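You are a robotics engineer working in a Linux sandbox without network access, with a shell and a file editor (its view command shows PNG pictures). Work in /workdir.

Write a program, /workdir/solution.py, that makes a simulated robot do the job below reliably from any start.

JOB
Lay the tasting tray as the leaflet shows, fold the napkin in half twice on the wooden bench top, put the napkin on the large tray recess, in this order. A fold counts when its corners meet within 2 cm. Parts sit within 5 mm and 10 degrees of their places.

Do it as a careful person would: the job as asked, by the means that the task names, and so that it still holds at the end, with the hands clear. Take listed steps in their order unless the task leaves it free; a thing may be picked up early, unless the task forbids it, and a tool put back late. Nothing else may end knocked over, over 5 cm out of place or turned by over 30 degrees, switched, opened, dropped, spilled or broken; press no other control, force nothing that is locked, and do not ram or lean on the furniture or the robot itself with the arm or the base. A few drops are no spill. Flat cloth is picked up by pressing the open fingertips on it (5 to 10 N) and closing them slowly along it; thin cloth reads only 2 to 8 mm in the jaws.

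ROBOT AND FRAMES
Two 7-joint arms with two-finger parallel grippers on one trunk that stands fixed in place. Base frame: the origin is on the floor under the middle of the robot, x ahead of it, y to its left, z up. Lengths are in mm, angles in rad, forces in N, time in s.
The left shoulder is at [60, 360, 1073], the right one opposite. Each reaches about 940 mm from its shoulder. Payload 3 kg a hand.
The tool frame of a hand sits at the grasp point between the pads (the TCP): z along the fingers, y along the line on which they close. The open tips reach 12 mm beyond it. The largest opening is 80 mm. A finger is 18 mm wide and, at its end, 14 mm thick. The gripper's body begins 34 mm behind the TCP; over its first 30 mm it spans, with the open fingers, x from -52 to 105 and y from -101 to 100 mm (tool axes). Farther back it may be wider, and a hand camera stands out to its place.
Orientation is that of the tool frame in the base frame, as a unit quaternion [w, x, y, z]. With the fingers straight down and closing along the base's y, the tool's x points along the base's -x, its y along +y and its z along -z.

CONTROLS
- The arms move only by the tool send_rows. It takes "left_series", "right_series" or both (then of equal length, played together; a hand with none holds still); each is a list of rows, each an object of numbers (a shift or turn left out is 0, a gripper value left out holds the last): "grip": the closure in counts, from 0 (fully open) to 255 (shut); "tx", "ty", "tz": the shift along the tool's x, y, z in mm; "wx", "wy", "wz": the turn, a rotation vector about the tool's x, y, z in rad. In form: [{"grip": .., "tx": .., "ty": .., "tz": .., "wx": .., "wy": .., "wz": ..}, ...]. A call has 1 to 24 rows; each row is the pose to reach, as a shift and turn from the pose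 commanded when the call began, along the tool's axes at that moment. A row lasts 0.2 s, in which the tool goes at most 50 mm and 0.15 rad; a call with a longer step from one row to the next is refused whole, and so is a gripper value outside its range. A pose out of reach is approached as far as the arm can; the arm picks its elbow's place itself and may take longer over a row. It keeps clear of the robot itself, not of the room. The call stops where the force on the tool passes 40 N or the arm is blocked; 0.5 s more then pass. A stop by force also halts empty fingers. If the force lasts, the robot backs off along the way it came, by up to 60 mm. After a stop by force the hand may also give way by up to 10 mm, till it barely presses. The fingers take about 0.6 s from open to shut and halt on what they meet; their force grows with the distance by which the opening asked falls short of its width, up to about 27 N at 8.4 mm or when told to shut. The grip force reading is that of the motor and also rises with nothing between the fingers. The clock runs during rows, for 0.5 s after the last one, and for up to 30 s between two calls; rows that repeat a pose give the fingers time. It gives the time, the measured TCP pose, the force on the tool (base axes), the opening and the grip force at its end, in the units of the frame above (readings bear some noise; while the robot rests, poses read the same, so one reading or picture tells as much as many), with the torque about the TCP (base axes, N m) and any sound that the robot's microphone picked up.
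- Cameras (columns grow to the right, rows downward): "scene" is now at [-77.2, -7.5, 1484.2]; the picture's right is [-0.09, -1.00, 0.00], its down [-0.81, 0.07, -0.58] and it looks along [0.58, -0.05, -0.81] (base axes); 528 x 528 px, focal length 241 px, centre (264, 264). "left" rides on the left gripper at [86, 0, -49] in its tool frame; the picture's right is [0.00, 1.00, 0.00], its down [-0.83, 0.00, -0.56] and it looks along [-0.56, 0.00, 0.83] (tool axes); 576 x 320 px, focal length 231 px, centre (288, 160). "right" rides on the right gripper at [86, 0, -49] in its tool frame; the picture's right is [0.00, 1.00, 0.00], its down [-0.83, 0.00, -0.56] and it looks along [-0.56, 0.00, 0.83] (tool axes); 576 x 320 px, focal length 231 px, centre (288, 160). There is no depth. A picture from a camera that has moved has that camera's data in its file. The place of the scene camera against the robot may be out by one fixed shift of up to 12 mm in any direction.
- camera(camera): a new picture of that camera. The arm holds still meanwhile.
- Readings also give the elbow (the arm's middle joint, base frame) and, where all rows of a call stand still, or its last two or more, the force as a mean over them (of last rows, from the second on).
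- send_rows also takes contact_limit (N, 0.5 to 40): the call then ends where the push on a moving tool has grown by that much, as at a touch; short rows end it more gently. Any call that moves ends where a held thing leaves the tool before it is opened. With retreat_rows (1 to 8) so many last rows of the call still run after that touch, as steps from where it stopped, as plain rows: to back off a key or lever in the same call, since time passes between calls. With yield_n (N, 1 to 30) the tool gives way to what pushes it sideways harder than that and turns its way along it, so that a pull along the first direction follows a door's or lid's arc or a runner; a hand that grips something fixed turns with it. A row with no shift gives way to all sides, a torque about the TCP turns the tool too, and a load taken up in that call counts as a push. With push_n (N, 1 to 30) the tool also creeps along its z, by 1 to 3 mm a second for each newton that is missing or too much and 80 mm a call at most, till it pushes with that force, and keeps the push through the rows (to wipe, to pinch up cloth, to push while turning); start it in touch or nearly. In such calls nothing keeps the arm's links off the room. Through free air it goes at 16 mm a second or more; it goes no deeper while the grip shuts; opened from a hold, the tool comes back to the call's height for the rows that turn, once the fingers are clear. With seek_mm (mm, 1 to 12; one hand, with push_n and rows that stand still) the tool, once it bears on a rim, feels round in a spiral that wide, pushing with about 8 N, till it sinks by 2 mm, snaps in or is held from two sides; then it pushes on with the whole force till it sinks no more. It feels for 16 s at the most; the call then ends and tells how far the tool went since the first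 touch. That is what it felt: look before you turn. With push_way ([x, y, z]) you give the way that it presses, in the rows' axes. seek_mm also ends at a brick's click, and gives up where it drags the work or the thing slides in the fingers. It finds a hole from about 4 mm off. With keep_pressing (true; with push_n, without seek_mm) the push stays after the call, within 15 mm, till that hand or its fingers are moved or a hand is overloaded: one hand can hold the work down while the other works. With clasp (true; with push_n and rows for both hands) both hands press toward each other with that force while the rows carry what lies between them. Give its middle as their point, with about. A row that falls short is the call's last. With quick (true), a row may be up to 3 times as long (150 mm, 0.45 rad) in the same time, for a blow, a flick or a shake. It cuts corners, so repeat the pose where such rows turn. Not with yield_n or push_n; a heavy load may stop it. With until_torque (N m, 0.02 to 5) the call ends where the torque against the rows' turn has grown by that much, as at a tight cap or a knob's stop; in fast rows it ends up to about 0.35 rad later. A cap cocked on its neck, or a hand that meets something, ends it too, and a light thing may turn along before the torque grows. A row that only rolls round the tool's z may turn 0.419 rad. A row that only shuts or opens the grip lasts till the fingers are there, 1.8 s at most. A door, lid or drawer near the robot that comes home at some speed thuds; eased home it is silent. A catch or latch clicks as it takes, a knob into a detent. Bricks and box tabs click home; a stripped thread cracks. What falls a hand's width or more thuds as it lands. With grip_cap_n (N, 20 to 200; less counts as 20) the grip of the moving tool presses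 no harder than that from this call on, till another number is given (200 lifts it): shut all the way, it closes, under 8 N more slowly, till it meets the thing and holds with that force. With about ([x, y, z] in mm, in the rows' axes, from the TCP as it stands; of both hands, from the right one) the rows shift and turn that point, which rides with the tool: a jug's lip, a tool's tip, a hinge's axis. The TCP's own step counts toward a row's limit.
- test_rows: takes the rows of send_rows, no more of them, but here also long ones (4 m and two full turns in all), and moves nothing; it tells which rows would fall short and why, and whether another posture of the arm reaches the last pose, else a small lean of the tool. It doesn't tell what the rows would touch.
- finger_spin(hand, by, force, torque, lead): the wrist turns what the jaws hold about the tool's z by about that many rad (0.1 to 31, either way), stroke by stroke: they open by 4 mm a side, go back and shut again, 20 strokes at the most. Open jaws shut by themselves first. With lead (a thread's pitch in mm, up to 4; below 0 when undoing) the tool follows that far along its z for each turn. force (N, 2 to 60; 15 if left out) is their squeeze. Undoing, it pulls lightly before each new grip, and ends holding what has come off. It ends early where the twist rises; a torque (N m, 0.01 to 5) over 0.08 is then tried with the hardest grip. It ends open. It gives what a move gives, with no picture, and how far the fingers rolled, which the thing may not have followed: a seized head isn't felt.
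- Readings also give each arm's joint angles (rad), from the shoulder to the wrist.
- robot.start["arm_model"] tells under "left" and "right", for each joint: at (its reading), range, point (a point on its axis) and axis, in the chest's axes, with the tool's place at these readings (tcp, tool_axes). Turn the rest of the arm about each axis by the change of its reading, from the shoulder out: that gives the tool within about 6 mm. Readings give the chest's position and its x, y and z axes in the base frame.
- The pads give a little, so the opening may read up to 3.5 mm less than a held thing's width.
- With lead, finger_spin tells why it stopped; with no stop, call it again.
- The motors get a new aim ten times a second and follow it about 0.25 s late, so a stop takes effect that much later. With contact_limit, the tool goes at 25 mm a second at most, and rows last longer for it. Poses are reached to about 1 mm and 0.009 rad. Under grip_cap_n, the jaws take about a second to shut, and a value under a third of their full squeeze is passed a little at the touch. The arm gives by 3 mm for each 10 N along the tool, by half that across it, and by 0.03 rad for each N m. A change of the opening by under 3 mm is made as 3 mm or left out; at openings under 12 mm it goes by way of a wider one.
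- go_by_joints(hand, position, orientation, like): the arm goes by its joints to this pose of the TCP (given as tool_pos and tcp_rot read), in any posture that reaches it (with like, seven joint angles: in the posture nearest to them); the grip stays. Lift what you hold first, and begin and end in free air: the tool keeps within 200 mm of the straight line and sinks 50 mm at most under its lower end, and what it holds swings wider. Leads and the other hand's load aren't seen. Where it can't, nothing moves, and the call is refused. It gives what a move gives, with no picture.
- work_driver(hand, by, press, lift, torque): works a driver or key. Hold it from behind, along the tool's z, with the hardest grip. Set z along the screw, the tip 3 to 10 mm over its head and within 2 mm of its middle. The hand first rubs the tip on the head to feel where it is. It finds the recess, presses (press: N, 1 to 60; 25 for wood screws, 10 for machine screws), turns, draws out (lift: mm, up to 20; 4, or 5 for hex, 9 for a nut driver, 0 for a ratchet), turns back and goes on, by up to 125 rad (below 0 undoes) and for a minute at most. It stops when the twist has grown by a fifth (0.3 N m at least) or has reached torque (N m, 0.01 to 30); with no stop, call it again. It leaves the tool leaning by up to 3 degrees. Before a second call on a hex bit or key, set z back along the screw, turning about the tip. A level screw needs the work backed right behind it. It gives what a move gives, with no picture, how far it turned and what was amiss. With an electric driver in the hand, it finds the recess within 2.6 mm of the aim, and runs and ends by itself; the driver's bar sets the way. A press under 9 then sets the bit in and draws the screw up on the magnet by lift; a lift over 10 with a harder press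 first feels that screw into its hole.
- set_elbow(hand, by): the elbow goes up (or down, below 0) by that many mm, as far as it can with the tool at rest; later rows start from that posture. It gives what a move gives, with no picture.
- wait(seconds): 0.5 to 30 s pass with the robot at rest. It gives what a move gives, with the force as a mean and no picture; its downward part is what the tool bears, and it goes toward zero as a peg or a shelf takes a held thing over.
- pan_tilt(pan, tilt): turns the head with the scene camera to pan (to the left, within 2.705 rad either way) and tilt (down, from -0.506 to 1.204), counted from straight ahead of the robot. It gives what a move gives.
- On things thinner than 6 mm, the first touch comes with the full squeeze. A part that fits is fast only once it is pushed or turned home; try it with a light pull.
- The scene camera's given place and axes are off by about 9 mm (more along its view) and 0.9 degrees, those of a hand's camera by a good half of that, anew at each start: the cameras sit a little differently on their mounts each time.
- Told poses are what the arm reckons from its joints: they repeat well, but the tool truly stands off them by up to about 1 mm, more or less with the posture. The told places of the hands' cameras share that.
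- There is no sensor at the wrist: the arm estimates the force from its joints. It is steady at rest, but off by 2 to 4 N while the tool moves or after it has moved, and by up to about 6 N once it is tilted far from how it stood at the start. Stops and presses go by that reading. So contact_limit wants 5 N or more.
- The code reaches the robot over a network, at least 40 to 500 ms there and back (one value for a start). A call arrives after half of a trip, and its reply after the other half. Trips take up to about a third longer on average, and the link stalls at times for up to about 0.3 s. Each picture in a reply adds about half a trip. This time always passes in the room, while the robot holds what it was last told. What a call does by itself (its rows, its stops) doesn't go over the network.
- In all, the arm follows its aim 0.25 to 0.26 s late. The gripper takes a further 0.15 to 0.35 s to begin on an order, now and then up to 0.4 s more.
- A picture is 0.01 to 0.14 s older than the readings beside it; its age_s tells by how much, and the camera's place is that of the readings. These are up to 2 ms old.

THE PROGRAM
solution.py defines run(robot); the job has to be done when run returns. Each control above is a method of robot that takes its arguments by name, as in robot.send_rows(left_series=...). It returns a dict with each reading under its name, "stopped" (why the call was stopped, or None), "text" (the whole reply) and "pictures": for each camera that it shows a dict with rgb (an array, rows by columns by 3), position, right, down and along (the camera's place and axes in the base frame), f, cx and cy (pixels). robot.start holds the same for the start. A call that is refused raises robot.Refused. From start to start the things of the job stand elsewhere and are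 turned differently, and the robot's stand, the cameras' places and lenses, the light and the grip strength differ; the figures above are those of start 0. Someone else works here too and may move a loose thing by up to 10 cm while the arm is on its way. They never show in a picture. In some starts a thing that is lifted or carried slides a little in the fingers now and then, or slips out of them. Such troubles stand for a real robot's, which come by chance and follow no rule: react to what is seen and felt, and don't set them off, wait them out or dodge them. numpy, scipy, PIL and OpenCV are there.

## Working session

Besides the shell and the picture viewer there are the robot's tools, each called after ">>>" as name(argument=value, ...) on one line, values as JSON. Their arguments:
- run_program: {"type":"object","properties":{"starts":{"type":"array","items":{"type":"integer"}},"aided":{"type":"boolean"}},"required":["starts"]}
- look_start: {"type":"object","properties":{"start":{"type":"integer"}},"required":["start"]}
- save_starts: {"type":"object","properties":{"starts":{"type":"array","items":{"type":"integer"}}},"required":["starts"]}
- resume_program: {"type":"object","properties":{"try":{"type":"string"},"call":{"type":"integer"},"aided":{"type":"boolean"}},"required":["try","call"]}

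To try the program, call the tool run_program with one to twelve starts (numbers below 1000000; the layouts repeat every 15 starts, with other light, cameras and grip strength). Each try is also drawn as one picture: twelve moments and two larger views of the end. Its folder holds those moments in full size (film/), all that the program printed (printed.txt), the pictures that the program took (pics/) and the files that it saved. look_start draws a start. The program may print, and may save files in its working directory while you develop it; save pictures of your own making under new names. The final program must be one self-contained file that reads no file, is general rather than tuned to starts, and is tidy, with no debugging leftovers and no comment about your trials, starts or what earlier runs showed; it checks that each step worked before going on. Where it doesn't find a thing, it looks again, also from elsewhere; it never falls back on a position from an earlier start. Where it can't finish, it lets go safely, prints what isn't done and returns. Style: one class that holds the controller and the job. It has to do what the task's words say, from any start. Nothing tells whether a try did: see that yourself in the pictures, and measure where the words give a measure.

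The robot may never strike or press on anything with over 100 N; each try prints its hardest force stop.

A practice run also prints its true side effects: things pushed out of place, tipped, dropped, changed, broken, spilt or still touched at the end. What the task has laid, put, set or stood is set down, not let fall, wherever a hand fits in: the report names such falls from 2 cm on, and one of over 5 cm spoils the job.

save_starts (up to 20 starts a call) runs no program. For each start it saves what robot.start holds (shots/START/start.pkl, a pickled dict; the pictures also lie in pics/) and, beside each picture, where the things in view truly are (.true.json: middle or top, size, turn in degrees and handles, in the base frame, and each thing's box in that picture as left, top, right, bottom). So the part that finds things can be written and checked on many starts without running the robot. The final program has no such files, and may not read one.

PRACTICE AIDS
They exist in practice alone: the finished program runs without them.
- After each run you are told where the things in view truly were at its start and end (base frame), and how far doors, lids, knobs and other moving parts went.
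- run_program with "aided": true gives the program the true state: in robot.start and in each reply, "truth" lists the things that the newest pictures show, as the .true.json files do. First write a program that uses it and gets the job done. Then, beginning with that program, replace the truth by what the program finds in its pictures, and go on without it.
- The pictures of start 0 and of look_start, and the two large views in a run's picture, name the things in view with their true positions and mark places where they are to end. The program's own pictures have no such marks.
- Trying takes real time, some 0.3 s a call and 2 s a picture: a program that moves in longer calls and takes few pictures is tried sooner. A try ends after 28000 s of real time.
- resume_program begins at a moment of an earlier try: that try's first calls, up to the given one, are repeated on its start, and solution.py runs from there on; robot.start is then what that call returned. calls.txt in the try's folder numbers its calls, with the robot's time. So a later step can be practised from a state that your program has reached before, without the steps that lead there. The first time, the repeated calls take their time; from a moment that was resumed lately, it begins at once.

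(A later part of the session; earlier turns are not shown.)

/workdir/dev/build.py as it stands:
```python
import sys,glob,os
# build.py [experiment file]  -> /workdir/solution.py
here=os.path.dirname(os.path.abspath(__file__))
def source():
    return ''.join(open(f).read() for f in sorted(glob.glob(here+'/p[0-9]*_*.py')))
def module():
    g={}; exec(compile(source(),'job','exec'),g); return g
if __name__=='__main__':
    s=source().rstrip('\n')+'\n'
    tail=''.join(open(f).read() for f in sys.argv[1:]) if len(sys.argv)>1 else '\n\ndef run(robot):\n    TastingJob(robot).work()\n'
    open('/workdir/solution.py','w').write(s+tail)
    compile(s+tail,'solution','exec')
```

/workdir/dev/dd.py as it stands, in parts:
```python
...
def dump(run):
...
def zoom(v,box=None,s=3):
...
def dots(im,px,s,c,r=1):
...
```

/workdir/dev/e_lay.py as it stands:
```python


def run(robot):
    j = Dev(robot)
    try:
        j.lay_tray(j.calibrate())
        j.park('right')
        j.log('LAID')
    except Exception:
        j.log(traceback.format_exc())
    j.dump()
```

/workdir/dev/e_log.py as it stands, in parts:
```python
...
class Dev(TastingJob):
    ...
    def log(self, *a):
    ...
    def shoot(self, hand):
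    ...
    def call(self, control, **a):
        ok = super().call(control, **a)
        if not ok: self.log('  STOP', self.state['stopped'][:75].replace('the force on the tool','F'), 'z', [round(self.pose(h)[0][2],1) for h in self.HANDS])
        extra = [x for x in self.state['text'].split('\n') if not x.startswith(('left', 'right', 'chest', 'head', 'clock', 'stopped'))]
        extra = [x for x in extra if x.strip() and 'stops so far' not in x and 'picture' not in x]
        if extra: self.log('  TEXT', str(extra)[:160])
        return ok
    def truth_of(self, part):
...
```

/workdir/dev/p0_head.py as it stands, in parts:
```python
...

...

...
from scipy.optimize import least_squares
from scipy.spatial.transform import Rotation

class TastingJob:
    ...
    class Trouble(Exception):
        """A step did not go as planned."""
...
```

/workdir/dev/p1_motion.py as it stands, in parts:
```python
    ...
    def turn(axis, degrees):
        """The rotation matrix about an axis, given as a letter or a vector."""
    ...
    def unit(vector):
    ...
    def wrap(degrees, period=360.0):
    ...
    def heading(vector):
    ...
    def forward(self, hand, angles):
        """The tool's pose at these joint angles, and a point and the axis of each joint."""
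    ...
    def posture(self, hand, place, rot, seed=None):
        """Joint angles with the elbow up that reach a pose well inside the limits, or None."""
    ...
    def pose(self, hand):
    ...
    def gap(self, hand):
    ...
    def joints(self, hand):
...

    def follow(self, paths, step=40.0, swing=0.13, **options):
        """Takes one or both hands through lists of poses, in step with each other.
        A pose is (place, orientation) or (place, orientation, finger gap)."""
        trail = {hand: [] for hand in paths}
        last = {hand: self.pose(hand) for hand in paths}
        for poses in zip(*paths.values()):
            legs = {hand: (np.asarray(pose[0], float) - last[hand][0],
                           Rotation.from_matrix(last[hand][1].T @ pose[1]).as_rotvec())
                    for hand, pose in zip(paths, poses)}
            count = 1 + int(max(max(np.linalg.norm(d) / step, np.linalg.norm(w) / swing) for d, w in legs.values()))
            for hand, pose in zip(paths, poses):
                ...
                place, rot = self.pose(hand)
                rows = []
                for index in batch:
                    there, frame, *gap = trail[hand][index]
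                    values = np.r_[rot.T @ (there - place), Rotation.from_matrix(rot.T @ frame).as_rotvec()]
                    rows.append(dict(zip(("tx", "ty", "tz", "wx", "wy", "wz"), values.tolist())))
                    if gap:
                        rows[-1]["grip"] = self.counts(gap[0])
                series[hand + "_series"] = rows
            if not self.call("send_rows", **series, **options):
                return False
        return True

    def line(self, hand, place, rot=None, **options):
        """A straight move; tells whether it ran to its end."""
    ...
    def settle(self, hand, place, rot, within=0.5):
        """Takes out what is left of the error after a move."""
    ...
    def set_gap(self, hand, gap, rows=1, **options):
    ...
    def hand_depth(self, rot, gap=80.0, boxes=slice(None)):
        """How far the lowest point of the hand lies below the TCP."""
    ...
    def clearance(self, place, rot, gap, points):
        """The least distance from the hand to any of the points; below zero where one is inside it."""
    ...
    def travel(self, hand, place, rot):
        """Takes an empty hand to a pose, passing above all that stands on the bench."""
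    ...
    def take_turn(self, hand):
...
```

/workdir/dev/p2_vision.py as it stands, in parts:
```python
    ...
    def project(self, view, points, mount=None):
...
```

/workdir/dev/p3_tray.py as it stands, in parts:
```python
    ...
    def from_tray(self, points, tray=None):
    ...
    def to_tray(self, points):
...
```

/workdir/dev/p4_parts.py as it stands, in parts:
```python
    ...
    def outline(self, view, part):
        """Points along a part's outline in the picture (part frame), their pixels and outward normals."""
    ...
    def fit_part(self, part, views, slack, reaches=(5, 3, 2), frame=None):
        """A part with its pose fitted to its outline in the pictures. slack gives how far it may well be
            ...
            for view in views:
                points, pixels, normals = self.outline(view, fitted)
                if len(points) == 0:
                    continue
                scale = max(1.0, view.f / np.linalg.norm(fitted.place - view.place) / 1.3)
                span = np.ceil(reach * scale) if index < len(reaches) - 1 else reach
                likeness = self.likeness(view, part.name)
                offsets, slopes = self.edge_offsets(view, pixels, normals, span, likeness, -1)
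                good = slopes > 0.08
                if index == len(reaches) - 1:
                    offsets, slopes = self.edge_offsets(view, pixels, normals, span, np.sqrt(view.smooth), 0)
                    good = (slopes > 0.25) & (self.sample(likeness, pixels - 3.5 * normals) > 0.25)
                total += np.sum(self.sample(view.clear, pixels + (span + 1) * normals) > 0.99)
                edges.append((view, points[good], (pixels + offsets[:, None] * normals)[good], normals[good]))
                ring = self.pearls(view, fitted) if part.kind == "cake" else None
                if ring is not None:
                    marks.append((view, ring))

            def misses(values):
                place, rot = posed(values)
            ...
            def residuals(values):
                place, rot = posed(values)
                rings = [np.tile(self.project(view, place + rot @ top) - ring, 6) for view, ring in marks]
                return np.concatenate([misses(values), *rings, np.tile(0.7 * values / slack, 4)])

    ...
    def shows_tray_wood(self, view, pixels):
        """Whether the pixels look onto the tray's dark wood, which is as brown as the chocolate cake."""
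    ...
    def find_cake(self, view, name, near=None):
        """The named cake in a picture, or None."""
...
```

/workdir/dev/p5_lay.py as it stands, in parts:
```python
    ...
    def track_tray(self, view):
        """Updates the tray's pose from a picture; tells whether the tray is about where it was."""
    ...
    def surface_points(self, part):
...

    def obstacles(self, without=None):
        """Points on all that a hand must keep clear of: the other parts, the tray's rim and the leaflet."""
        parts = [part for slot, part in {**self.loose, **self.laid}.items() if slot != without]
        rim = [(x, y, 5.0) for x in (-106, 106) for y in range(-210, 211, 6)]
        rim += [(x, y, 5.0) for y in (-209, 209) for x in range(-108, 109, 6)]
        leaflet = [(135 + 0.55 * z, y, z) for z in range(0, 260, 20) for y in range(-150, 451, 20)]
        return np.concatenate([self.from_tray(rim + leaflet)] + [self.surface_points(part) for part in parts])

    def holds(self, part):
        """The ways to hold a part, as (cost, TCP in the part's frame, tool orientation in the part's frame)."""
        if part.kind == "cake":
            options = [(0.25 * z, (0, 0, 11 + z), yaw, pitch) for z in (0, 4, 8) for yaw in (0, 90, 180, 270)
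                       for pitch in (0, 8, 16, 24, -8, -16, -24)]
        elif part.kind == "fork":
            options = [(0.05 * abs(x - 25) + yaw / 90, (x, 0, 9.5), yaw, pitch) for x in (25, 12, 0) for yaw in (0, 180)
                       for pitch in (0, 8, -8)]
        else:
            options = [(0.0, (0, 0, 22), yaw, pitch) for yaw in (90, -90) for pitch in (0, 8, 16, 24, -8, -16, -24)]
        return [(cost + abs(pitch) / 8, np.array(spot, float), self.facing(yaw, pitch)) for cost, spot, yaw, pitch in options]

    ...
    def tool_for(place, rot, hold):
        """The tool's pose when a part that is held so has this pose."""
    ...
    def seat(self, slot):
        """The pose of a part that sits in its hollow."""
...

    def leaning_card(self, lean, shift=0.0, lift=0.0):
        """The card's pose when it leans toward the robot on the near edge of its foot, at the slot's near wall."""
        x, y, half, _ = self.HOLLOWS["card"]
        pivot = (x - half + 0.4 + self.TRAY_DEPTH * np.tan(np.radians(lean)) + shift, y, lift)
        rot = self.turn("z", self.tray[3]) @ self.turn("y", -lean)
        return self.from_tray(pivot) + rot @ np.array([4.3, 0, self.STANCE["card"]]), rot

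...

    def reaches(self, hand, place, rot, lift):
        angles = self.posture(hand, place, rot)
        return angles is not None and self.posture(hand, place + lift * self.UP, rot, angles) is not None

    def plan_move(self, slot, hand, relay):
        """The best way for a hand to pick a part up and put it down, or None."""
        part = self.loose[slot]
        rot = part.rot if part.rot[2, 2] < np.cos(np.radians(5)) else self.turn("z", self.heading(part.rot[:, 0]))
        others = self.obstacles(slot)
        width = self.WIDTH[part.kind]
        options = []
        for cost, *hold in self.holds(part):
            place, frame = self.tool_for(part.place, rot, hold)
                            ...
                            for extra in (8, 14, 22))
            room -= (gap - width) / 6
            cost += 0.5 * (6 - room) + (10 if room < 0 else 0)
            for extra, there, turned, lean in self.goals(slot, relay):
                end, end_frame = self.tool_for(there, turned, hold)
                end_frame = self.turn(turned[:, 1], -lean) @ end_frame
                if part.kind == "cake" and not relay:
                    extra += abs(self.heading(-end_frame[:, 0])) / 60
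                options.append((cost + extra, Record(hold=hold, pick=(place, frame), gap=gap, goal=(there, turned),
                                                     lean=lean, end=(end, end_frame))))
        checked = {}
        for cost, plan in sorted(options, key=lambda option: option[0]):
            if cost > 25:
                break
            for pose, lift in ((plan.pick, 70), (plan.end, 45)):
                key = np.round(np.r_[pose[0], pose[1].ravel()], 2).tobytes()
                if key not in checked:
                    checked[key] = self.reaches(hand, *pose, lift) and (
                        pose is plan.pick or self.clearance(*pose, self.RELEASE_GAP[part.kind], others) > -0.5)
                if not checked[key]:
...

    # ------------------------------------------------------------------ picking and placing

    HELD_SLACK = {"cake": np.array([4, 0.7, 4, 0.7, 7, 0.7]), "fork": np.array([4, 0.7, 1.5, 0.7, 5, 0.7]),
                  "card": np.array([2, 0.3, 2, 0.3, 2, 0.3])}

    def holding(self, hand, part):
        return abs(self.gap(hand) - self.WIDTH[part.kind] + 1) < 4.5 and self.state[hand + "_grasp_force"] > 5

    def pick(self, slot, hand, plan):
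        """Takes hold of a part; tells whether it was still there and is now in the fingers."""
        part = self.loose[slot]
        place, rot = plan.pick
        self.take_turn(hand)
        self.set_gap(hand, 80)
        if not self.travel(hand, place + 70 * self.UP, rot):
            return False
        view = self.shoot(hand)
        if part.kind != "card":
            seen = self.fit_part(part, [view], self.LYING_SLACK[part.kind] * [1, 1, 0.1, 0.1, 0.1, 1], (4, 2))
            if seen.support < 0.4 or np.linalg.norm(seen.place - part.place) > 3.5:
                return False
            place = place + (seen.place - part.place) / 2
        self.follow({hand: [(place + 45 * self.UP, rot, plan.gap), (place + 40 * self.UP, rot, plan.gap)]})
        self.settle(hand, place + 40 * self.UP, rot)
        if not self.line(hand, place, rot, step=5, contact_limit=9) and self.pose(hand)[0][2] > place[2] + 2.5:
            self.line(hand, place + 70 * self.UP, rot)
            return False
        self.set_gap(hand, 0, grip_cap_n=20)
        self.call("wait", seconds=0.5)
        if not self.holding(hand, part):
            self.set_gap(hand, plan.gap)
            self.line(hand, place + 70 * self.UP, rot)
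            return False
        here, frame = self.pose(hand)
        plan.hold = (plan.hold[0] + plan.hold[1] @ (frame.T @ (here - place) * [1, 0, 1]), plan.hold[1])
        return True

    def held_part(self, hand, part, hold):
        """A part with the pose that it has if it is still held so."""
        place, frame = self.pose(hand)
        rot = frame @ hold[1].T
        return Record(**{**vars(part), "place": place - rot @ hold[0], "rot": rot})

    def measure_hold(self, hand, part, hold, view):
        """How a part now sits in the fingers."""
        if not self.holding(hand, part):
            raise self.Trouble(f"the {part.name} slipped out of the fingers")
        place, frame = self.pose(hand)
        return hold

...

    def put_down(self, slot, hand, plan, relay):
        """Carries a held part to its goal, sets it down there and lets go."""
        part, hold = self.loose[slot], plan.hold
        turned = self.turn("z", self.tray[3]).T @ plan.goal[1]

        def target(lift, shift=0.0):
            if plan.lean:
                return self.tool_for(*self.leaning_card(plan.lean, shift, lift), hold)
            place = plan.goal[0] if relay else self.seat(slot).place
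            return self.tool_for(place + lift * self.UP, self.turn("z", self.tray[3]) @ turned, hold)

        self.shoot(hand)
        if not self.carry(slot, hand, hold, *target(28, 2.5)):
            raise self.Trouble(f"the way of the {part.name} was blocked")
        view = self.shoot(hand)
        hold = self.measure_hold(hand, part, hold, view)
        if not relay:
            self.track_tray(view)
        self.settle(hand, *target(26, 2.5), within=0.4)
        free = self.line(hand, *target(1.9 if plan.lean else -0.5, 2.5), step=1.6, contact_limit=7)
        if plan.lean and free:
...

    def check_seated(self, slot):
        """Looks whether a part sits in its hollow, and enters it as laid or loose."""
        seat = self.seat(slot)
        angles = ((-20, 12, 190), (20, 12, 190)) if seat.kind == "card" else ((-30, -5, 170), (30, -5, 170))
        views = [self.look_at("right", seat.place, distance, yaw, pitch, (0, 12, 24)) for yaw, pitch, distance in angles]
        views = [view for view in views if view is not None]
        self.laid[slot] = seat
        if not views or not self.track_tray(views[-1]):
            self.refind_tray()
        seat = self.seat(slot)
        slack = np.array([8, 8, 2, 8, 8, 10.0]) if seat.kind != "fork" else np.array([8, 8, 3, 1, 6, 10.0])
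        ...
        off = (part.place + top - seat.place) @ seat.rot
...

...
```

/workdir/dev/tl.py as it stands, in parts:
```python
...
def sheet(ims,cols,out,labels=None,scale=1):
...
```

View /tmp/a.png

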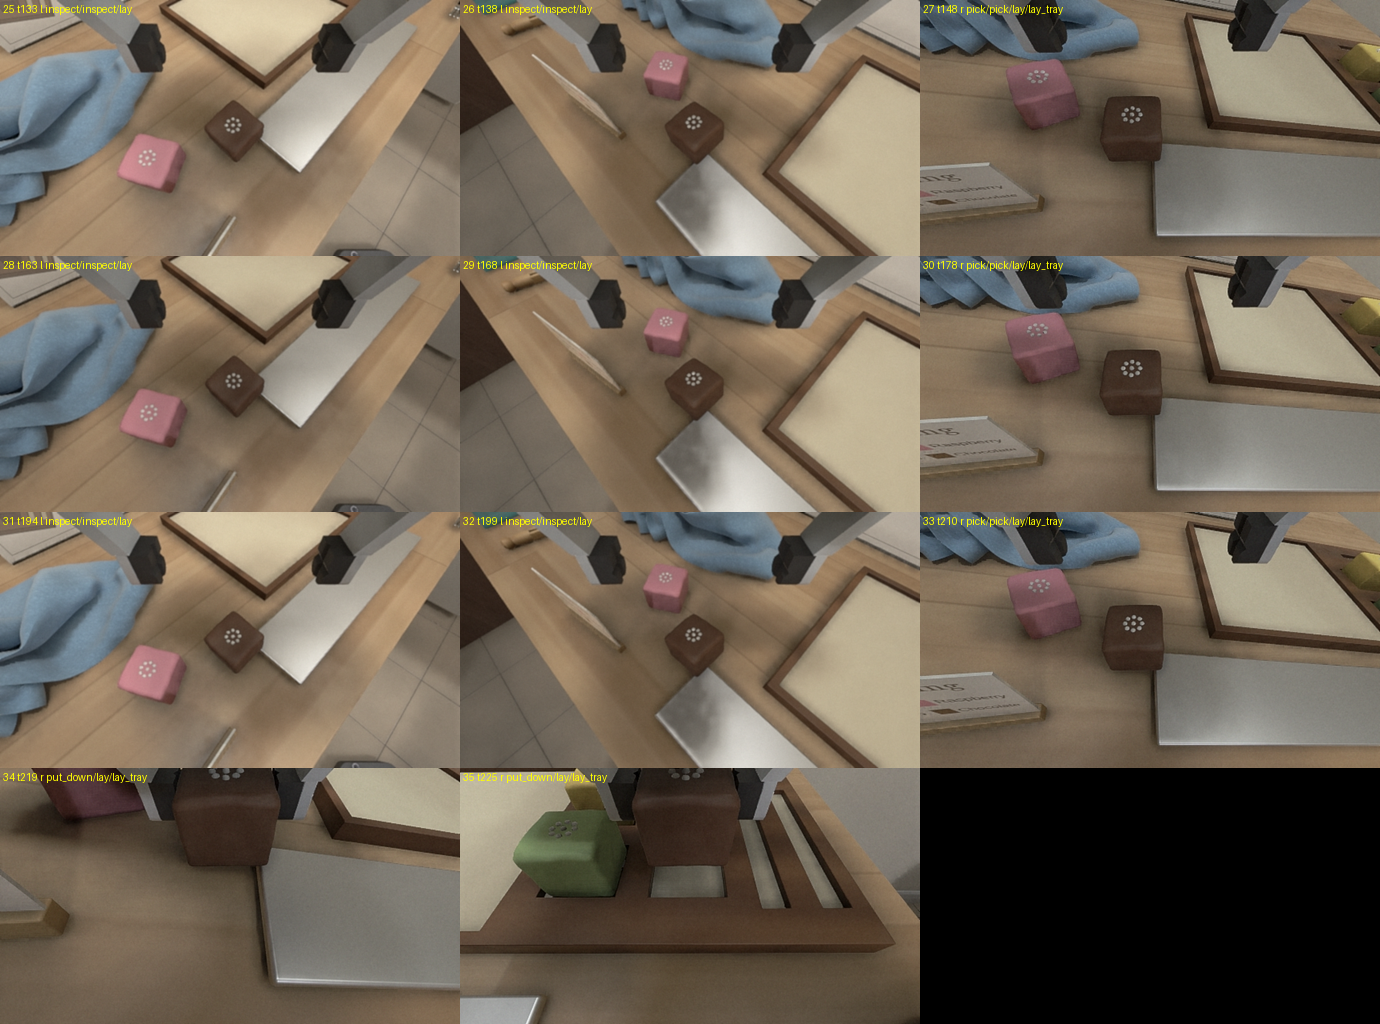

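```bash
cd /workdir; tail -22 runs/007_start1/log.txt | grep -v '\^\|~' | cut -c1-150; cd dev; cat > t_choc.py <<'EOF'
from dd import *
import sys
ims=[]
for run in ('006_start1','007_start0','007_start1','007_start2','007_start4'):
    j,V=dump(run)
    for a,b in zip(V,V[1:]):
        if not (a.tag[:7]==b.tag[:7] and a.tag[:7] in('check_s','inspect')): continue
        T=[t for t in b.truth if 'petit' in t['name']]
        if not T: continue
        t=min(T,key=lambda t:np.linalg.norm(j.project(b,t['centre'])-[288,160]))
        if np.linalg.norm(j.project(b,t['centre'])-[288,160])>25: continue
        j.tray=b.tray; seat=j.seat('chocolate')
        if np.linalg.norm(t['centre']-seat.place)>15: continue
        if a.tag[:7]=='check_s': f=j.fit_part(seat,[a,b],np.array([8,8,2,8,8,10.]),(6,3,2,2))
        else:
            f=j.find_cake(b,'chocolate',seat.place)
            if f is None: print(run,a.index,'none'); continue
            f=j.fit_part(f,[a,b],j.LYING_SLACK['cake'])
        print(run,a.index,a.tag[:7],f.place-t['centre'],'yaw %.0f tilt %d/%.0f'%(j.wrap(j.heading(f.rot[:,0])-t['yaw'],90),t['tilt'],np.degrees(np.arccos(f.rot[2,2]))),'%.2f'%f.support,f.pearls)
        if len(ims)<8:
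            im=zoom(b); dots(im,j.outline(b,f)[1],3,(0,0,255),2); ims.append(im[100*3:220*3,228*3:348*3][::-1,::-1].copy())
sheet(ims,4,'/tmp/a.png')
EOF
python3 t_choc.py
```

```text
    self.put_down(slot, hand, plan, relay)
  File "solution.py", line 1082, in put_down
    free = self.line(hand, *target(1.9 if plan.lean else -0.5, 2.5), step=1.6, contact_limit=7)
  File "solution.py", line 159, in line
    return self.follow({hand: [(place, self.pose(hand)[1] if rot is None else rot)]}, **options)
  File "solution.py", line 153, in follow
    if not self.call("send_rows", **series, **options):
  File "solution.py", line 1190, in call
    ok = super().call(control, **a)
  File "solution.py", line 118, in call
    self.state = getattr(self.robot, control)(**arguments)
Refused: row 1 steps farther than a row can; nothing moved

006_start1 60 check_s [ 0.6  0.5 -0. ] yaw 1 tilt 13/13 0.63 2
006_start1 62 inspect [ 0.2 -0.6 -0.6] yaw 7 tilt 13/12 0.57 2
006_start1 63 inspect [-3.6  0.7 16. ] yaw -0 tilt 13/7 0.44 2
006_start1 64 inspect [ 1.3 -2.7 -1.8] yaw -0 tilt 13/5 0.43 2
006_start1 65 inspect [-3.8  0.9 14.9] yaw -1 tilt 13/5 0.44 2
006_start1 66 inspect [0.5 1.5 0.3] yaw 2 tilt 13/16 0.62 2
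006_start1 69 inspect [ 0.8  0.1 -0.3] yaw 1 tilt 15/13 0.62 2
006_start1 72 inspect [ 0.9  0.3 -0. ] yaw 0 tilt 15/14 0.71 2
006_start1 77 check_s [0.8 0.3 3.4] yaw 0 tilt 4/13 0.51 2
006_start1 79 none
006_start1 80 inspect [1.8 0.2 1.1] yaw 0 tilt 4/10 0.52 2
006_start1 81 inspect [2.  0.  0.6] yaw 1 tilt 4/10 0.56 2
006_start1 86 check_s [-0.2 -0.7 -1. ] yaw 2 tilt 9/11 0.50 2
006_start1 88 none
006_start1 89 inspect [ 0.  -0.8  0.2] yaw -0 tilt 9/13 0.76 2
006_start1 90 none
006_start1 91 inspect [ 0.3 -1.3 -0. ] yaw 0 tilt 9/13 0.59 2
006_start1 92 none
007_start0 37 check_s [-4.9 -0.2 10. ] yaw -3 tilt 0/12 0.49 2
007_start0 39 inspect [-0.7 -0.1 -0.2] yaw -1 tilt 0/1 0.80 2
007_start0 45 check_s [-2.8 -0.4  9.1] yaw -0 tilt 0/10 0.54 2
007_start0 47 inspect [-4.5 -3.9 15. ] yaw 0 tilt 0/8 0.44 1
007_start0 53 check_s [-2.8 -0.5  8.2] yaw -0 tilt 0/1 0.57 2
007_start0 55 inspect [-2.  -1.5  5.5] yaw 0 tilt 0/3 0.54 2
007_start0 61 check_s [-0.3  0.5  0.6] yaw 1 tilt 7/6 0.66 2
007_start0 63 inspect [-0.8 -0.2  5.5] yaw 1 tilt 7/4 0.49 2
007_start1 23 check_s [-2.9 -0.6 12.1] yaw -2 tilt 0/10 0.49 2
007_start1 25 inspect [-0.2  0.1  0.2] yaw -0 tilt 0/1 0.68 2
007_start1 31 check_s [-0.7 -0.1 -0.2] yaw -0 tilt 0/2 0.66 2
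007_start2 39 check_s [-0.7 -0.3  0.1] yaw 0 tilt 0/0 0.81 2
007_start4 39 check_s [-0.6  0.2  0. ] yaw -0 tilt 0/1 0.73 2
```

View /tmp/a.png

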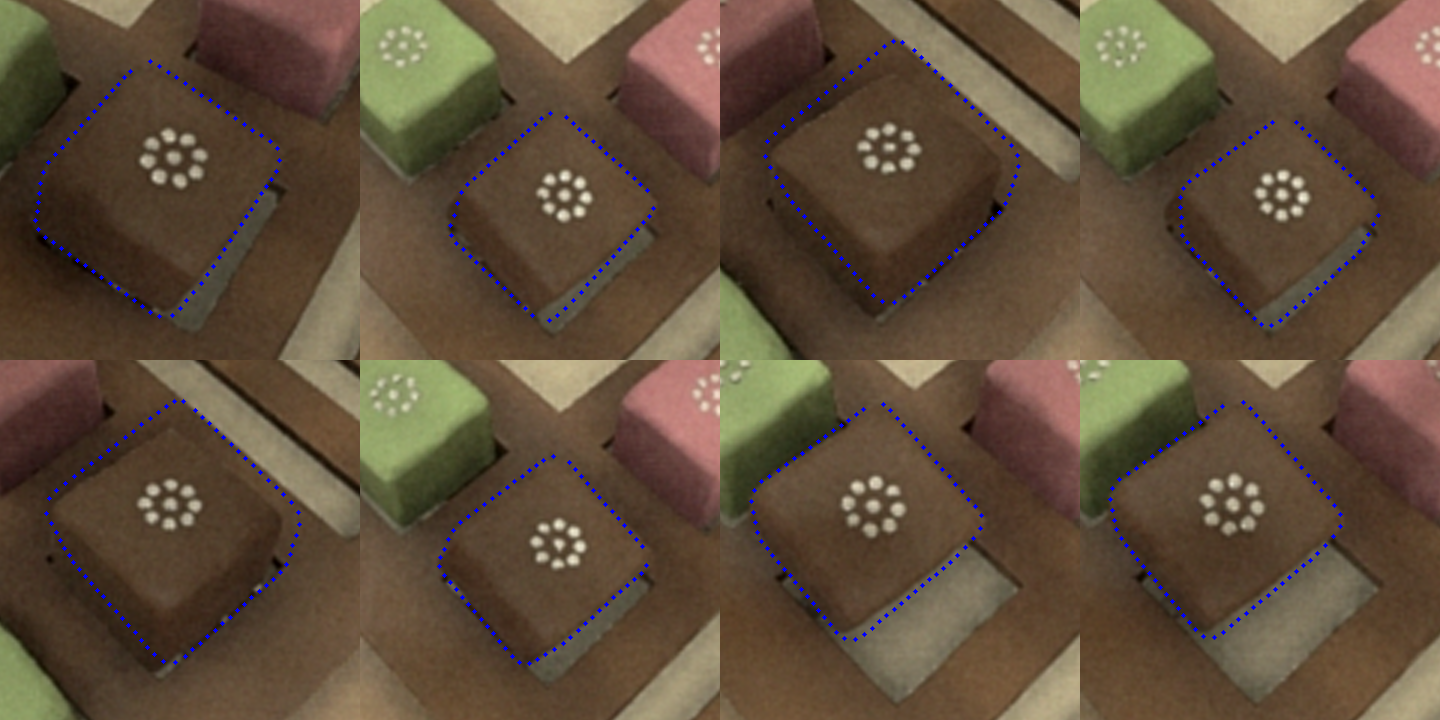

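```bash
cd /workdir/dev; python3 - <<'EOF'
s=open('p4_parts.py').read()
s=s.replace('''                good = slopes > 0.08
''','''                good = slopes > 0.08
                if part.name == "chocolate":
                    good &= ~self.shows_tray_wood(view, pixels + 3 * normals)
''')
s=s.replace('''rings = [np.tile(self.project(view, place + rot @ top) - ring, 6) for view, ring in marks]''','''rings = [np.tile(self.project(view, place + rot @ top) - ring, 20 if part.name == "chocolate" else 6)
                         for view, ring in marks]''')
open('p4_parts.py','w').write(s)
EOF
python3 t_choc.py; grep -n ' 34[4-9]\.\| 35[0-9]\.' ../runs/007_start1/calls.txt; python3 - <<'EOF'
from dd import *
j,V=dump('007_start1')
for v in V[-3:]: print(v.hand,v.tool[0],j.heading(-v.tool[1][:,0]),v.tool[1][:,2].round(2), j.posture(v.hand,*v.tool))
print(np.array(j.model['left']['range']))
EOF
```

```text
006_start1 60 check_s [ 1.2 -2.1 -0.8] yaw 3 tilt 13/5 0.39 2
006_start1 62 inspect [ 0.7 -1.3 -1.3] yaw 3 tilt 13/10 0.54 2
006_start1 63 inspect [ 1.4 -2.4 -1.5] yaw -0 tilt 13/5 0.50 2
006_start1 64 inspect [ 0.8 -2.5 -1. ] yaw -2 tilt 13/6 0.50 2
006_start1 65 inspect [ 1.3 -2.1 -1.3] yaw -1 tilt 13/5 0.47 2
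006_start1 66 inspect [ 0.7 -1.2 -1.2] yaw 2 tilt 13/9 0.50 2
006_start1 69 inspect [ 0.5 -2.7 -1. ] yaw -3 tilt 15/3 0.41 2
006_start1 72 inspect [ 0.7 -1.8 -0.4] yaw -1 tilt 15/7 0.49 2
006_start1 77 check_s [-0.  -0.1 -1.4] yaw 0 tilt 4/2 0.55 2
006_start1 79 none
006_start1 80 inspect [-0.3 -0.1 -0.8] yaw -0 tilt 4/1 0.45 2
006_start1 81 inspect [-0.8  0.3 -0.4] yaw 1 tilt 4/1 0.51 2
006_start1 86 check_s [-1.5  0.7 -1.7] yaw -1 tilt 9/4 0.23 2
006_start1 88 none
006_start1 89 inspect [-0.6  0.2 -0.4] yaw -3 tilt 9/8 0.41 2
006_start1 90 none
006_start1 91 inspect [-0.8  0.7 -0.6] yaw -3 tilt 9/5 0.41 2
006_start1 92 none
007_start0 37 check_s [-0.9 -0.2 -0. ] yaw -1 tilt 0/1 0.77 2
007_start0 39 inspect [-0.6 -0.1 -0.3] yaw -1 tilt 0/1 0.78 2
007_start0 45 check_s [-0.3  0.6 -0.4] yaw 0 tilt 0/2 0.80 2
007_start0 47 inspect [-0.3  0.5 -0.4] yaw -0 tilt 0/1 0.72 2
007_start0 53 check_s [-0.4  0.8 -0.2] yaw -1 tilt 0/0 0.79 2
007_start0 55 inspect [-0.3  0.7 -0.3] yaw -1 tilt 0/0 0.72 2
007_start0 61 check_s [-0.3  0.8 -1.5] yaw -0 tilt 7/4 0.53 2
007_start0 63 inspect [ 0.1  0.6 -0.8] yaw -0 tilt 7/6 0.68 2
007_start1 23 check_s [-0.2  0.6 -0.4] yaw -0 tilt 0/1 0.65 2
007_start1 25 inspect [-0.2  0.1 -0.1] yaw -0 tilt 0/1 0.61 2
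007_start1 31 check_s [-0.6  0.1 -0.5] yaw -0 tilt 0/2 0.59 2
007_start2 39 check_s [-0.6 -0.3 -0.1] yaw 1 tilt 0/0 0.86 2
007_start4 39 check_s [-0.4  0.2 -0.4] yaw 0 tilt 0/1 0.71 2
199:199 344.1 s send_rows
200:200 345.5 s wait
201:201 345.9 s camera
202:202 347.6 s send_rows
203:203 350.8 s send_rows
204:204 351.2 s camera
205:205 352.6 s send_rows
206:206 354.4 s send_rows
207:207 355.5 s send_rows
208:208 357.0 s send_rows
209:209 358.2 s send_rows
left [687.3 194.3 871. ] 103.4671208916016 [ 0.  -0.1 -1. ] [0.2 0.5 0.1 1.9 0.2 0.7 1.9]
left [688.3 195.5 801.2] 103.27692386479737 [ 0.  -0.1 -1. ] [0.2 0.7 0.1 1.9 0.2 0.6 1.9]
left [758.8  64.4 835.4] 126.62623027569734 [ 0.1 -0.1 -1. ] [ 0.1  0.9  0.4  1.4 -0.3  0.8 -3.5]
[[-2.9  2.9]
 [-1.7  1.7]
 [-2.9  2.9]
 [ 0.1  3. ]
 [-2.9  2.9]
 [-0.6  3.1]
 [-3.6  2.1]]
```

```bash
cd /workdir/dev; python3 - <<'EOF'
s=open('p1_motion.py').read()
s=s.replace('''            if not self.call("send_rows", **series, **options):
                return False
        return True
''','''            if not self.call("send_rows", **series, **options):
                return False
            for hand in paths:
                (place, rot), (there, frame, *_) = self.pose(hand), trail[hand][batch[-1]]
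                if np.linalg.norm(there - place) > 10 or Rotation.from_matrix(rot.T @ frame).magnitude() > 0.1:
                    return False
        return True
''').replace('''"""Takes one or both hands through lists of poses, in step with each other.
        A pose is (place, orientation) or (place, orientation, finger gap)."""''','''"""Takes one or both hands through lists of poses, in step with each other, and tells whether they
        got to the end. A pose is (place, orientation) or (place, orientation, finger gap)."""''')
s=s.replace("def follow(self, paths, step=40.0, swing=0.13,","def follow(self, paths, step=38.0, swing=0.12,")
s=s.replace("np.linalg.norm(there - place) > 10 or Rotation.from_matrix(rot.T @ frame).magnitude() > 0.1:","np.linalg.norm(there - place) > 10 or Rotation.from_matrix(rot.T @ frame).magnitude() > 0.028 + 0.12 - swing:")
open('p1_motion.py','w').write(s.replace("0.028 + 0.12 - swing","0.1").replace('''                series[hand + "_series"] = rows
''','''                series[hand + "_series"] = rows
'''))
s=open('p0_head.py').read()
s=s.replace("from scipy.spatial.transform","from scipy.spatial import cKDTree\nfrom scipy.spatial.transform")
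open('p0_head.py','w').write(s)

s=open('p5_lay.py').read()
s=s.replace('''    def obstacles(self, without=None):
        """Points on all that a hand must keep clear of: the other parts, the tray's rim and the leaflet."""
        parts = [part for slot, part in {**self.loose, **self.laid}.items() if slot != without]
        rim = [(x, y, 5.0) for x in (-106, 106) for y in range(-210, 211, 6)]
        rim += [(x, y, 5.0) for y in (-209, 209) for x in range(-108, 109, 6)]
        leaflet = [(135 + 0.55 * z, y, z) for z in range(0, 260, 20) for y in range(-150, 451, 20)]
        return np.concatenate([self.from_tray(rim + leaflet)] + [self.surface_points(part) for part in parts])
''','''    def obstacles(self, without=None, rim=True):
        """Points on all that a hand must keep clear of: the other parts, the leaflet and the tray's rim."""
        parts = [part for slot, part in {**self.loose, **self.laid}.items() if slot != without]
        fixed = [(135 + 0.55 * z, y, z) for z in range(0, 260, 20) for y in range(-150, 451, 20)]
        if rim:
            fixed += [(x, y, 5.0) for x in (-106, 106) for y in range(-210, 211, 6)]
            fixed += [(x, y, 5.0) for y in (-209, 209) for x in range(-108, 109, 6)]
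        return np.concatenate([self.from_tray(fixed)] + [self.surface_points(part) for part in parts])
''')
s=s.replace("options = [(0.25 * z, (0, 0, 11 + z), yaw, pitch) for z in (0, 4, 8) for yaw","options = [(0.25 * z, (0, 0, 6 + z), yaw, pitch) for z in (0, 4, 8, 12) for yaw")
s=s.replace('''options = [(0.0, (0, 0, 22), yaw, pitch) for yaw in (90, -90) for pitch in (0, 8, 16, 24, -8, -16, -24)]''','''options = [(0.2 * z, (0, 0, 10 + z), yaw, pitch) for z in (0, 6, 12) for yaw in (90, -90)
                       for pitch in (0, 8, 16, 24, -8, -16, -24)]''')
a=s.index('    def reaches('); b=s.index('    def plan_move(')
s=s[:a]+'''    def reaches(self, hand, place, rot, lift):
        """The joint angles at a pose, if the hand can also rise from there; else None."""
        angles = self.posture(hand, place, rot)
        if angles is None or self.posture(hand, place + lift * self.UP, rot, angles) is None:
            return None
        return angles

'''+s[b:]
a=s.index('        checked = {}\n'); b=s.index('    # ------------------------------------------------------------------ picking and placing')
s=s[:a]+'''        postures = {}
        beside_goal = self.obstacles(slot, rim=False)

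        def posture(pose, lift):
            key = np.round(np.r_[pose[0], pose[1].ravel()], 2).tobytes()
            if key not in postures:
                postures[key] = self.reaches(hand, *pose, lift)
            return postures[key]

        for plan in sorted((plan for plan in options if plan.cost < 25), key=lambda plan: plan.cost):
            first = posture(plan.pick, 70)
            if first is None or self.clearance(*plan.end, self.RELEASE_GAP[part.kind], beside_goal) < -0.5:
                continue
            last = posture(plan.end, 45)
            if last is not None and abs(last[6] - first[6]) < 3.9:
                return plan
        return None

'''+s[b:]
s=s.replace('''                options.append((cost + extra, Record(hold=hold, pick=(place, frame), gap=gap, goal=(there, turned),
                                                     lean=lean, end=(end, end_frame))))''','''                options.append(Record(cost=cost + extra, hold=hold, pick=(place, frame), gap=gap,
                                      goal=(there, turned), lean=lean, end=(end, end_frame)))''')
a=s.index('    HELD_SLACK'); b=s.index('    def check_seated(')
s=s[:a]+'''    def holding(self, hand, part):
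        return abs(self.gap(hand) - self.WIDTH[part.kind] + 1) < 4.5 and self.state[hand + "_grasp_force"] > 5

    def between_fingers(self, rot):
        """The steepest way up that runs between the fingers."""
        return self.unit(self.UP - rot[2, 1] * rot[:, 1])

    def pick(self, slot, hand, plan):
        """Takes hold of a part; tells whether it was still there and is now in the fingers."""
        part = self.loose[slot]
        place, rot = plan.pick
        up = self.between_fingers(rot)
        self.take_turn(hand)
        self.set_gap(hand, 80)
        if not self.travel(hand, place + 70 * up, rot):
            return False
        view = self.shoot(hand)
        if part.kind != "card":
            seen = self.fit_part(part, [view], self.LYING_SLACK[part.kind] * [1, 1, 0.1, 0.1, 0.1, 1], (4, 2))
            if (seen.support < 0.4 and not seen.pearls) or np.linalg.norm(seen.place - part.place) > 3.5:
                return False
            place = place + (seen.place - part.place) / 2
        self.follow({hand: [(place + 50 * up, rot, plan.gap), (place + 45 * up, rot, plan.gap)]})
        self.settle(hand, place + 45 * up, rot)
        if not self.line(hand, place, rot, step=2.5, contact_limit=8) and self.pose(hand)[0][2] > place[2] + 2.5:
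            self.line(hand, place + 70 * up, rot)
            return False
        self.set_gap(hand, 0, grip_cap_n=20)
        self.call("wait", seconds=0.5)
        if not self.holding(hand, part):
            self.set_gap(hand, plan.gap)
            self.line(hand, place + 70 * up, rot)
            return False
        here, frame = self.pose(hand)
        plan.hold = (plan.hold[0] + plan.hold[1] @ (frame.T @ (here - place) * [1, 0, 1]), plan.hold[1])
        return True

    def held_part(self, hand, part, hold):
        """A part with the pose that it has if it is still held so."""
        place, frame = self.pose(hand)
        rot = frame @ hold[1].T
        return Record(**{**vars(part), "place": place - rot @ hold[0], "rot": rot})

    def carrying_height(self, slot, hold, route):
        """How high the TCP must be along a route for the held part and the hand to clear what lies there."""
        points = self.obstacles(slot)
        points = points[self.to_tray(points)[:, 0] < 125]
        part = self.loose[slot]
        shape = (self.surface_points(part) - part.place) @ part.rot
        if part.kind == "fork":
            shape = np.r_[shape, shape + [54, 0, 0]]
        height = 0.0
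        for (start, first), (end, last) in zip(route, route[1:]):
            spin = Rotation.from_matrix(first.T @ last).as_rotvec()
            for t in np.linspace(0, 1, 3 + int(np.linalg.norm(end - start) / 20 + 5 * np.linalg.norm(spin))):
                place, rot = start + t * (end - start), first @ cv2.Rodrigues(t * spin)[0]
                offsets = (shape[::3] - hold[0]) @ hold[1] @ rot.T
                under = cKDTree(place[:2] + offsets[:, :2]).query(points[:, :2])[0] < 14
                near = np.linalg.norm(points[:, :2] - place[:2], axis=1) < 120
                height = max(height, points[under, 2].max(initial=self.bench + 14) + 22 + hold[0][2] + self.STANCE[part.kind],
                             points[near, 2].max(initial=self.bench) + 10 + self.hand_depth(rot, boxes=slice(0, 2)))
        return height

    def carry(self, slot, hand, hold, place, rot):
        """Carries a held part to a pose of the tool, low and round what is in the way rather than over it."""
        here, frame = self.pose(hand)
        halfway = frame @ cv2.Rodrigues(Rotation.from_matrix(frame.T @ rot).as_rotvec() / 2)[0]
        wrist = self.posture(hand, place, rot)
        if wrist is not None and abs(wrist[6] - self.joints(hand)[6]) > 2.2:
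            change = np.degrees(wrist[6] - self.joints(hand)[6]) * np.sign(self.forward(hand, wrist)[3][6, 2])
            halfway = self.turn("z", change / 2) @ frame
        goal = self.to_tray(place)
        detours = [((here + place) / 2, halfway), (self.from_tray((goal[0], 50, goal[2])), halfway),
                   (self.from_tray((goal[0], 50, goal[2])), rot), (self.from_tray((-150, goal[1], goal[2])), halfway)]
        options = []
        for via, turned in detours:
            height = max(self.carrying_height(slot, hold, [(here, frame), (via, turned), (place, rot)]),
                         here[2] + 12, place[2])
            via = np.r_[via[:2], height]
            short_turn = Rotation.from_matrix(frame.T @ turned).magnitude() < 2.2
            if not options or (short_turn and self.posture(hand, via, turned) is not None):
                options.append((height + 0.03 * np.linalg.norm([via - here, via - place], axis=1).sum(), via, turned))
        _, via, turned = min(options, key=lambda option: option[0])
        return (self.line(hand, np.r_[here[:2], via[2]], frame, step=12) and
                self.follow({hand: [(via, turned), (np.r_[place[:2], via[2]], rot), (place, rot)]}, step=22, swing=0.11))

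    def put_down(self, slot, hand, plan, relay):
        """Carries a held part to its goal, sets it down there and lets go."""
        part, hold = self.loose[slot], plan.hold
        turned = self.turn("z", self.tray[3]).T @ plan.goal[1]

        def target(lift, shift=2.5):
            if plan.lean:
                place, rot = self.leaning_card(plan.lean, shift)
            else:
                place = plan.goal[0] if relay else self.seat(slot).place
                rot = self.turn("z", self.tray[3]) @ turned
            return self.tool_for(place + lift * rot[:, 2], rot, hold)

        if not self.carry(slot, hand, hold, *target(28)):
            raise self.Trouble(f"the way of the {part.name} was blocked")
        if not relay:
            self.track_tray(self.shoot(hand))
        self.settle(hand, *target(26), within=0.4)
        if not self.holding(hand, part):
            raise self.Trouble(f"the {part.name} slipped out of the fingers")
        last = {"cake": -0.5, "fork": 1.0, "card": 1.9 if plan.lean else -0.5}[part.kind]
        if not self.line(hand, *target(last), step=1.4, contact_limit=7):
            early = (self.pose(hand)[0] - target(0)[0]) @ self.held_part(hand, part, hold).rot[:, 2]
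            hold = (hold[0] + max(early, 0) * self.UP, hold[1])
        if plan.lean:
            self.follow({hand: [target(1.9), target(1.9, 0.7)]}, step=1)
            self.line(hand, *target(-0.3, 0.2), step=1, contact_limit=7)
        self.set_gap(hand, self.RELEASE_GAP[part.kind])
        here, frame = self.pose(hand)
        self.loose[slot] = self.held_part(hand, part, hold)
        if plan.lean:
            self.loose[slot] = self.seat(slot)
            here = self.tool_for(self.seat(slot).place, self.seat(slot).rot, hold)[0]
            self.line(hand, here, frame, step=3)
        self.line(hand, here + 35 * self.UP, frame, step=8)
        self.line(hand, here + 60 * self.UP, frame)

'''+s[b:]
s=s.replace('''    def leaning_card(self, lean, shift=0.0, lift=0.0):''','''    def leaning_card(self, lean, shift):''').replace("+ shift, y, lift)","+ shift, y, 0.0)")
open('p5_lay.py','w').write(s)
s=open('e_log.py').read()
a=s.index("    def measure_hold("); b=s.index("    def check_seated")
s=s[:a]+'''    def put_down(self, slot, hand, plan, relay):
        try: super().put_down(slot, hand, plan, relay)
        except self.Trouble as e: self.log('TROUBLE', e); raise
    def carry(self, slot, hand, hold, place, rot):
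        ok = super().carry(slot, hand, hold, place, rot)
        if 'truth' in self.robot.start:
            self.shoot(hand); self.log('  carried', ok, self.gap(hand), self.truth_of(self.held_part(hand, self.loose[slot], hold)))
        return ok
    def follow(self, paths, **k):
        ok = super().follow(paths, **k)
        if not ok and not self.state['stopped']: self.log('  SHORT', {h: (self.pose(h)[0], p[-1][0], self.joints(h)) for h, p in paths.items()})
        return ok
'''+s[b:]
s=s.replace("[round(self.pose(h)[0][2],1) for h in self.HANDS]","np.array([self.pose(h)[0][2] for h in self.HANDS])").replace("[:75].replace('the force on the tool','F')","[:70].replace('the force on the tool','F').replace('stopped in ','').replace('changed by as much as','chg')")
open('e_log.py','w').write(s)
EOF
cat > lg.sh <<'EOF'
#!/bin/bash
# lg.sh RUN [maxlines] : compact logs
for d in $(ls -d /workdir/runs/$1* | sort -V); do echo "== $(basename $d)"; grep -v '^  File\|^    \|^$\|Traceback' $d/log.txt | grep -v "${3:-^zzz}" | cut -c1-${4:-150} | head -${2:-60}; done
EOF
chmod +x lg.sh; python3 build.py e_log.py e_lay.py
```

```text
(no output)
```

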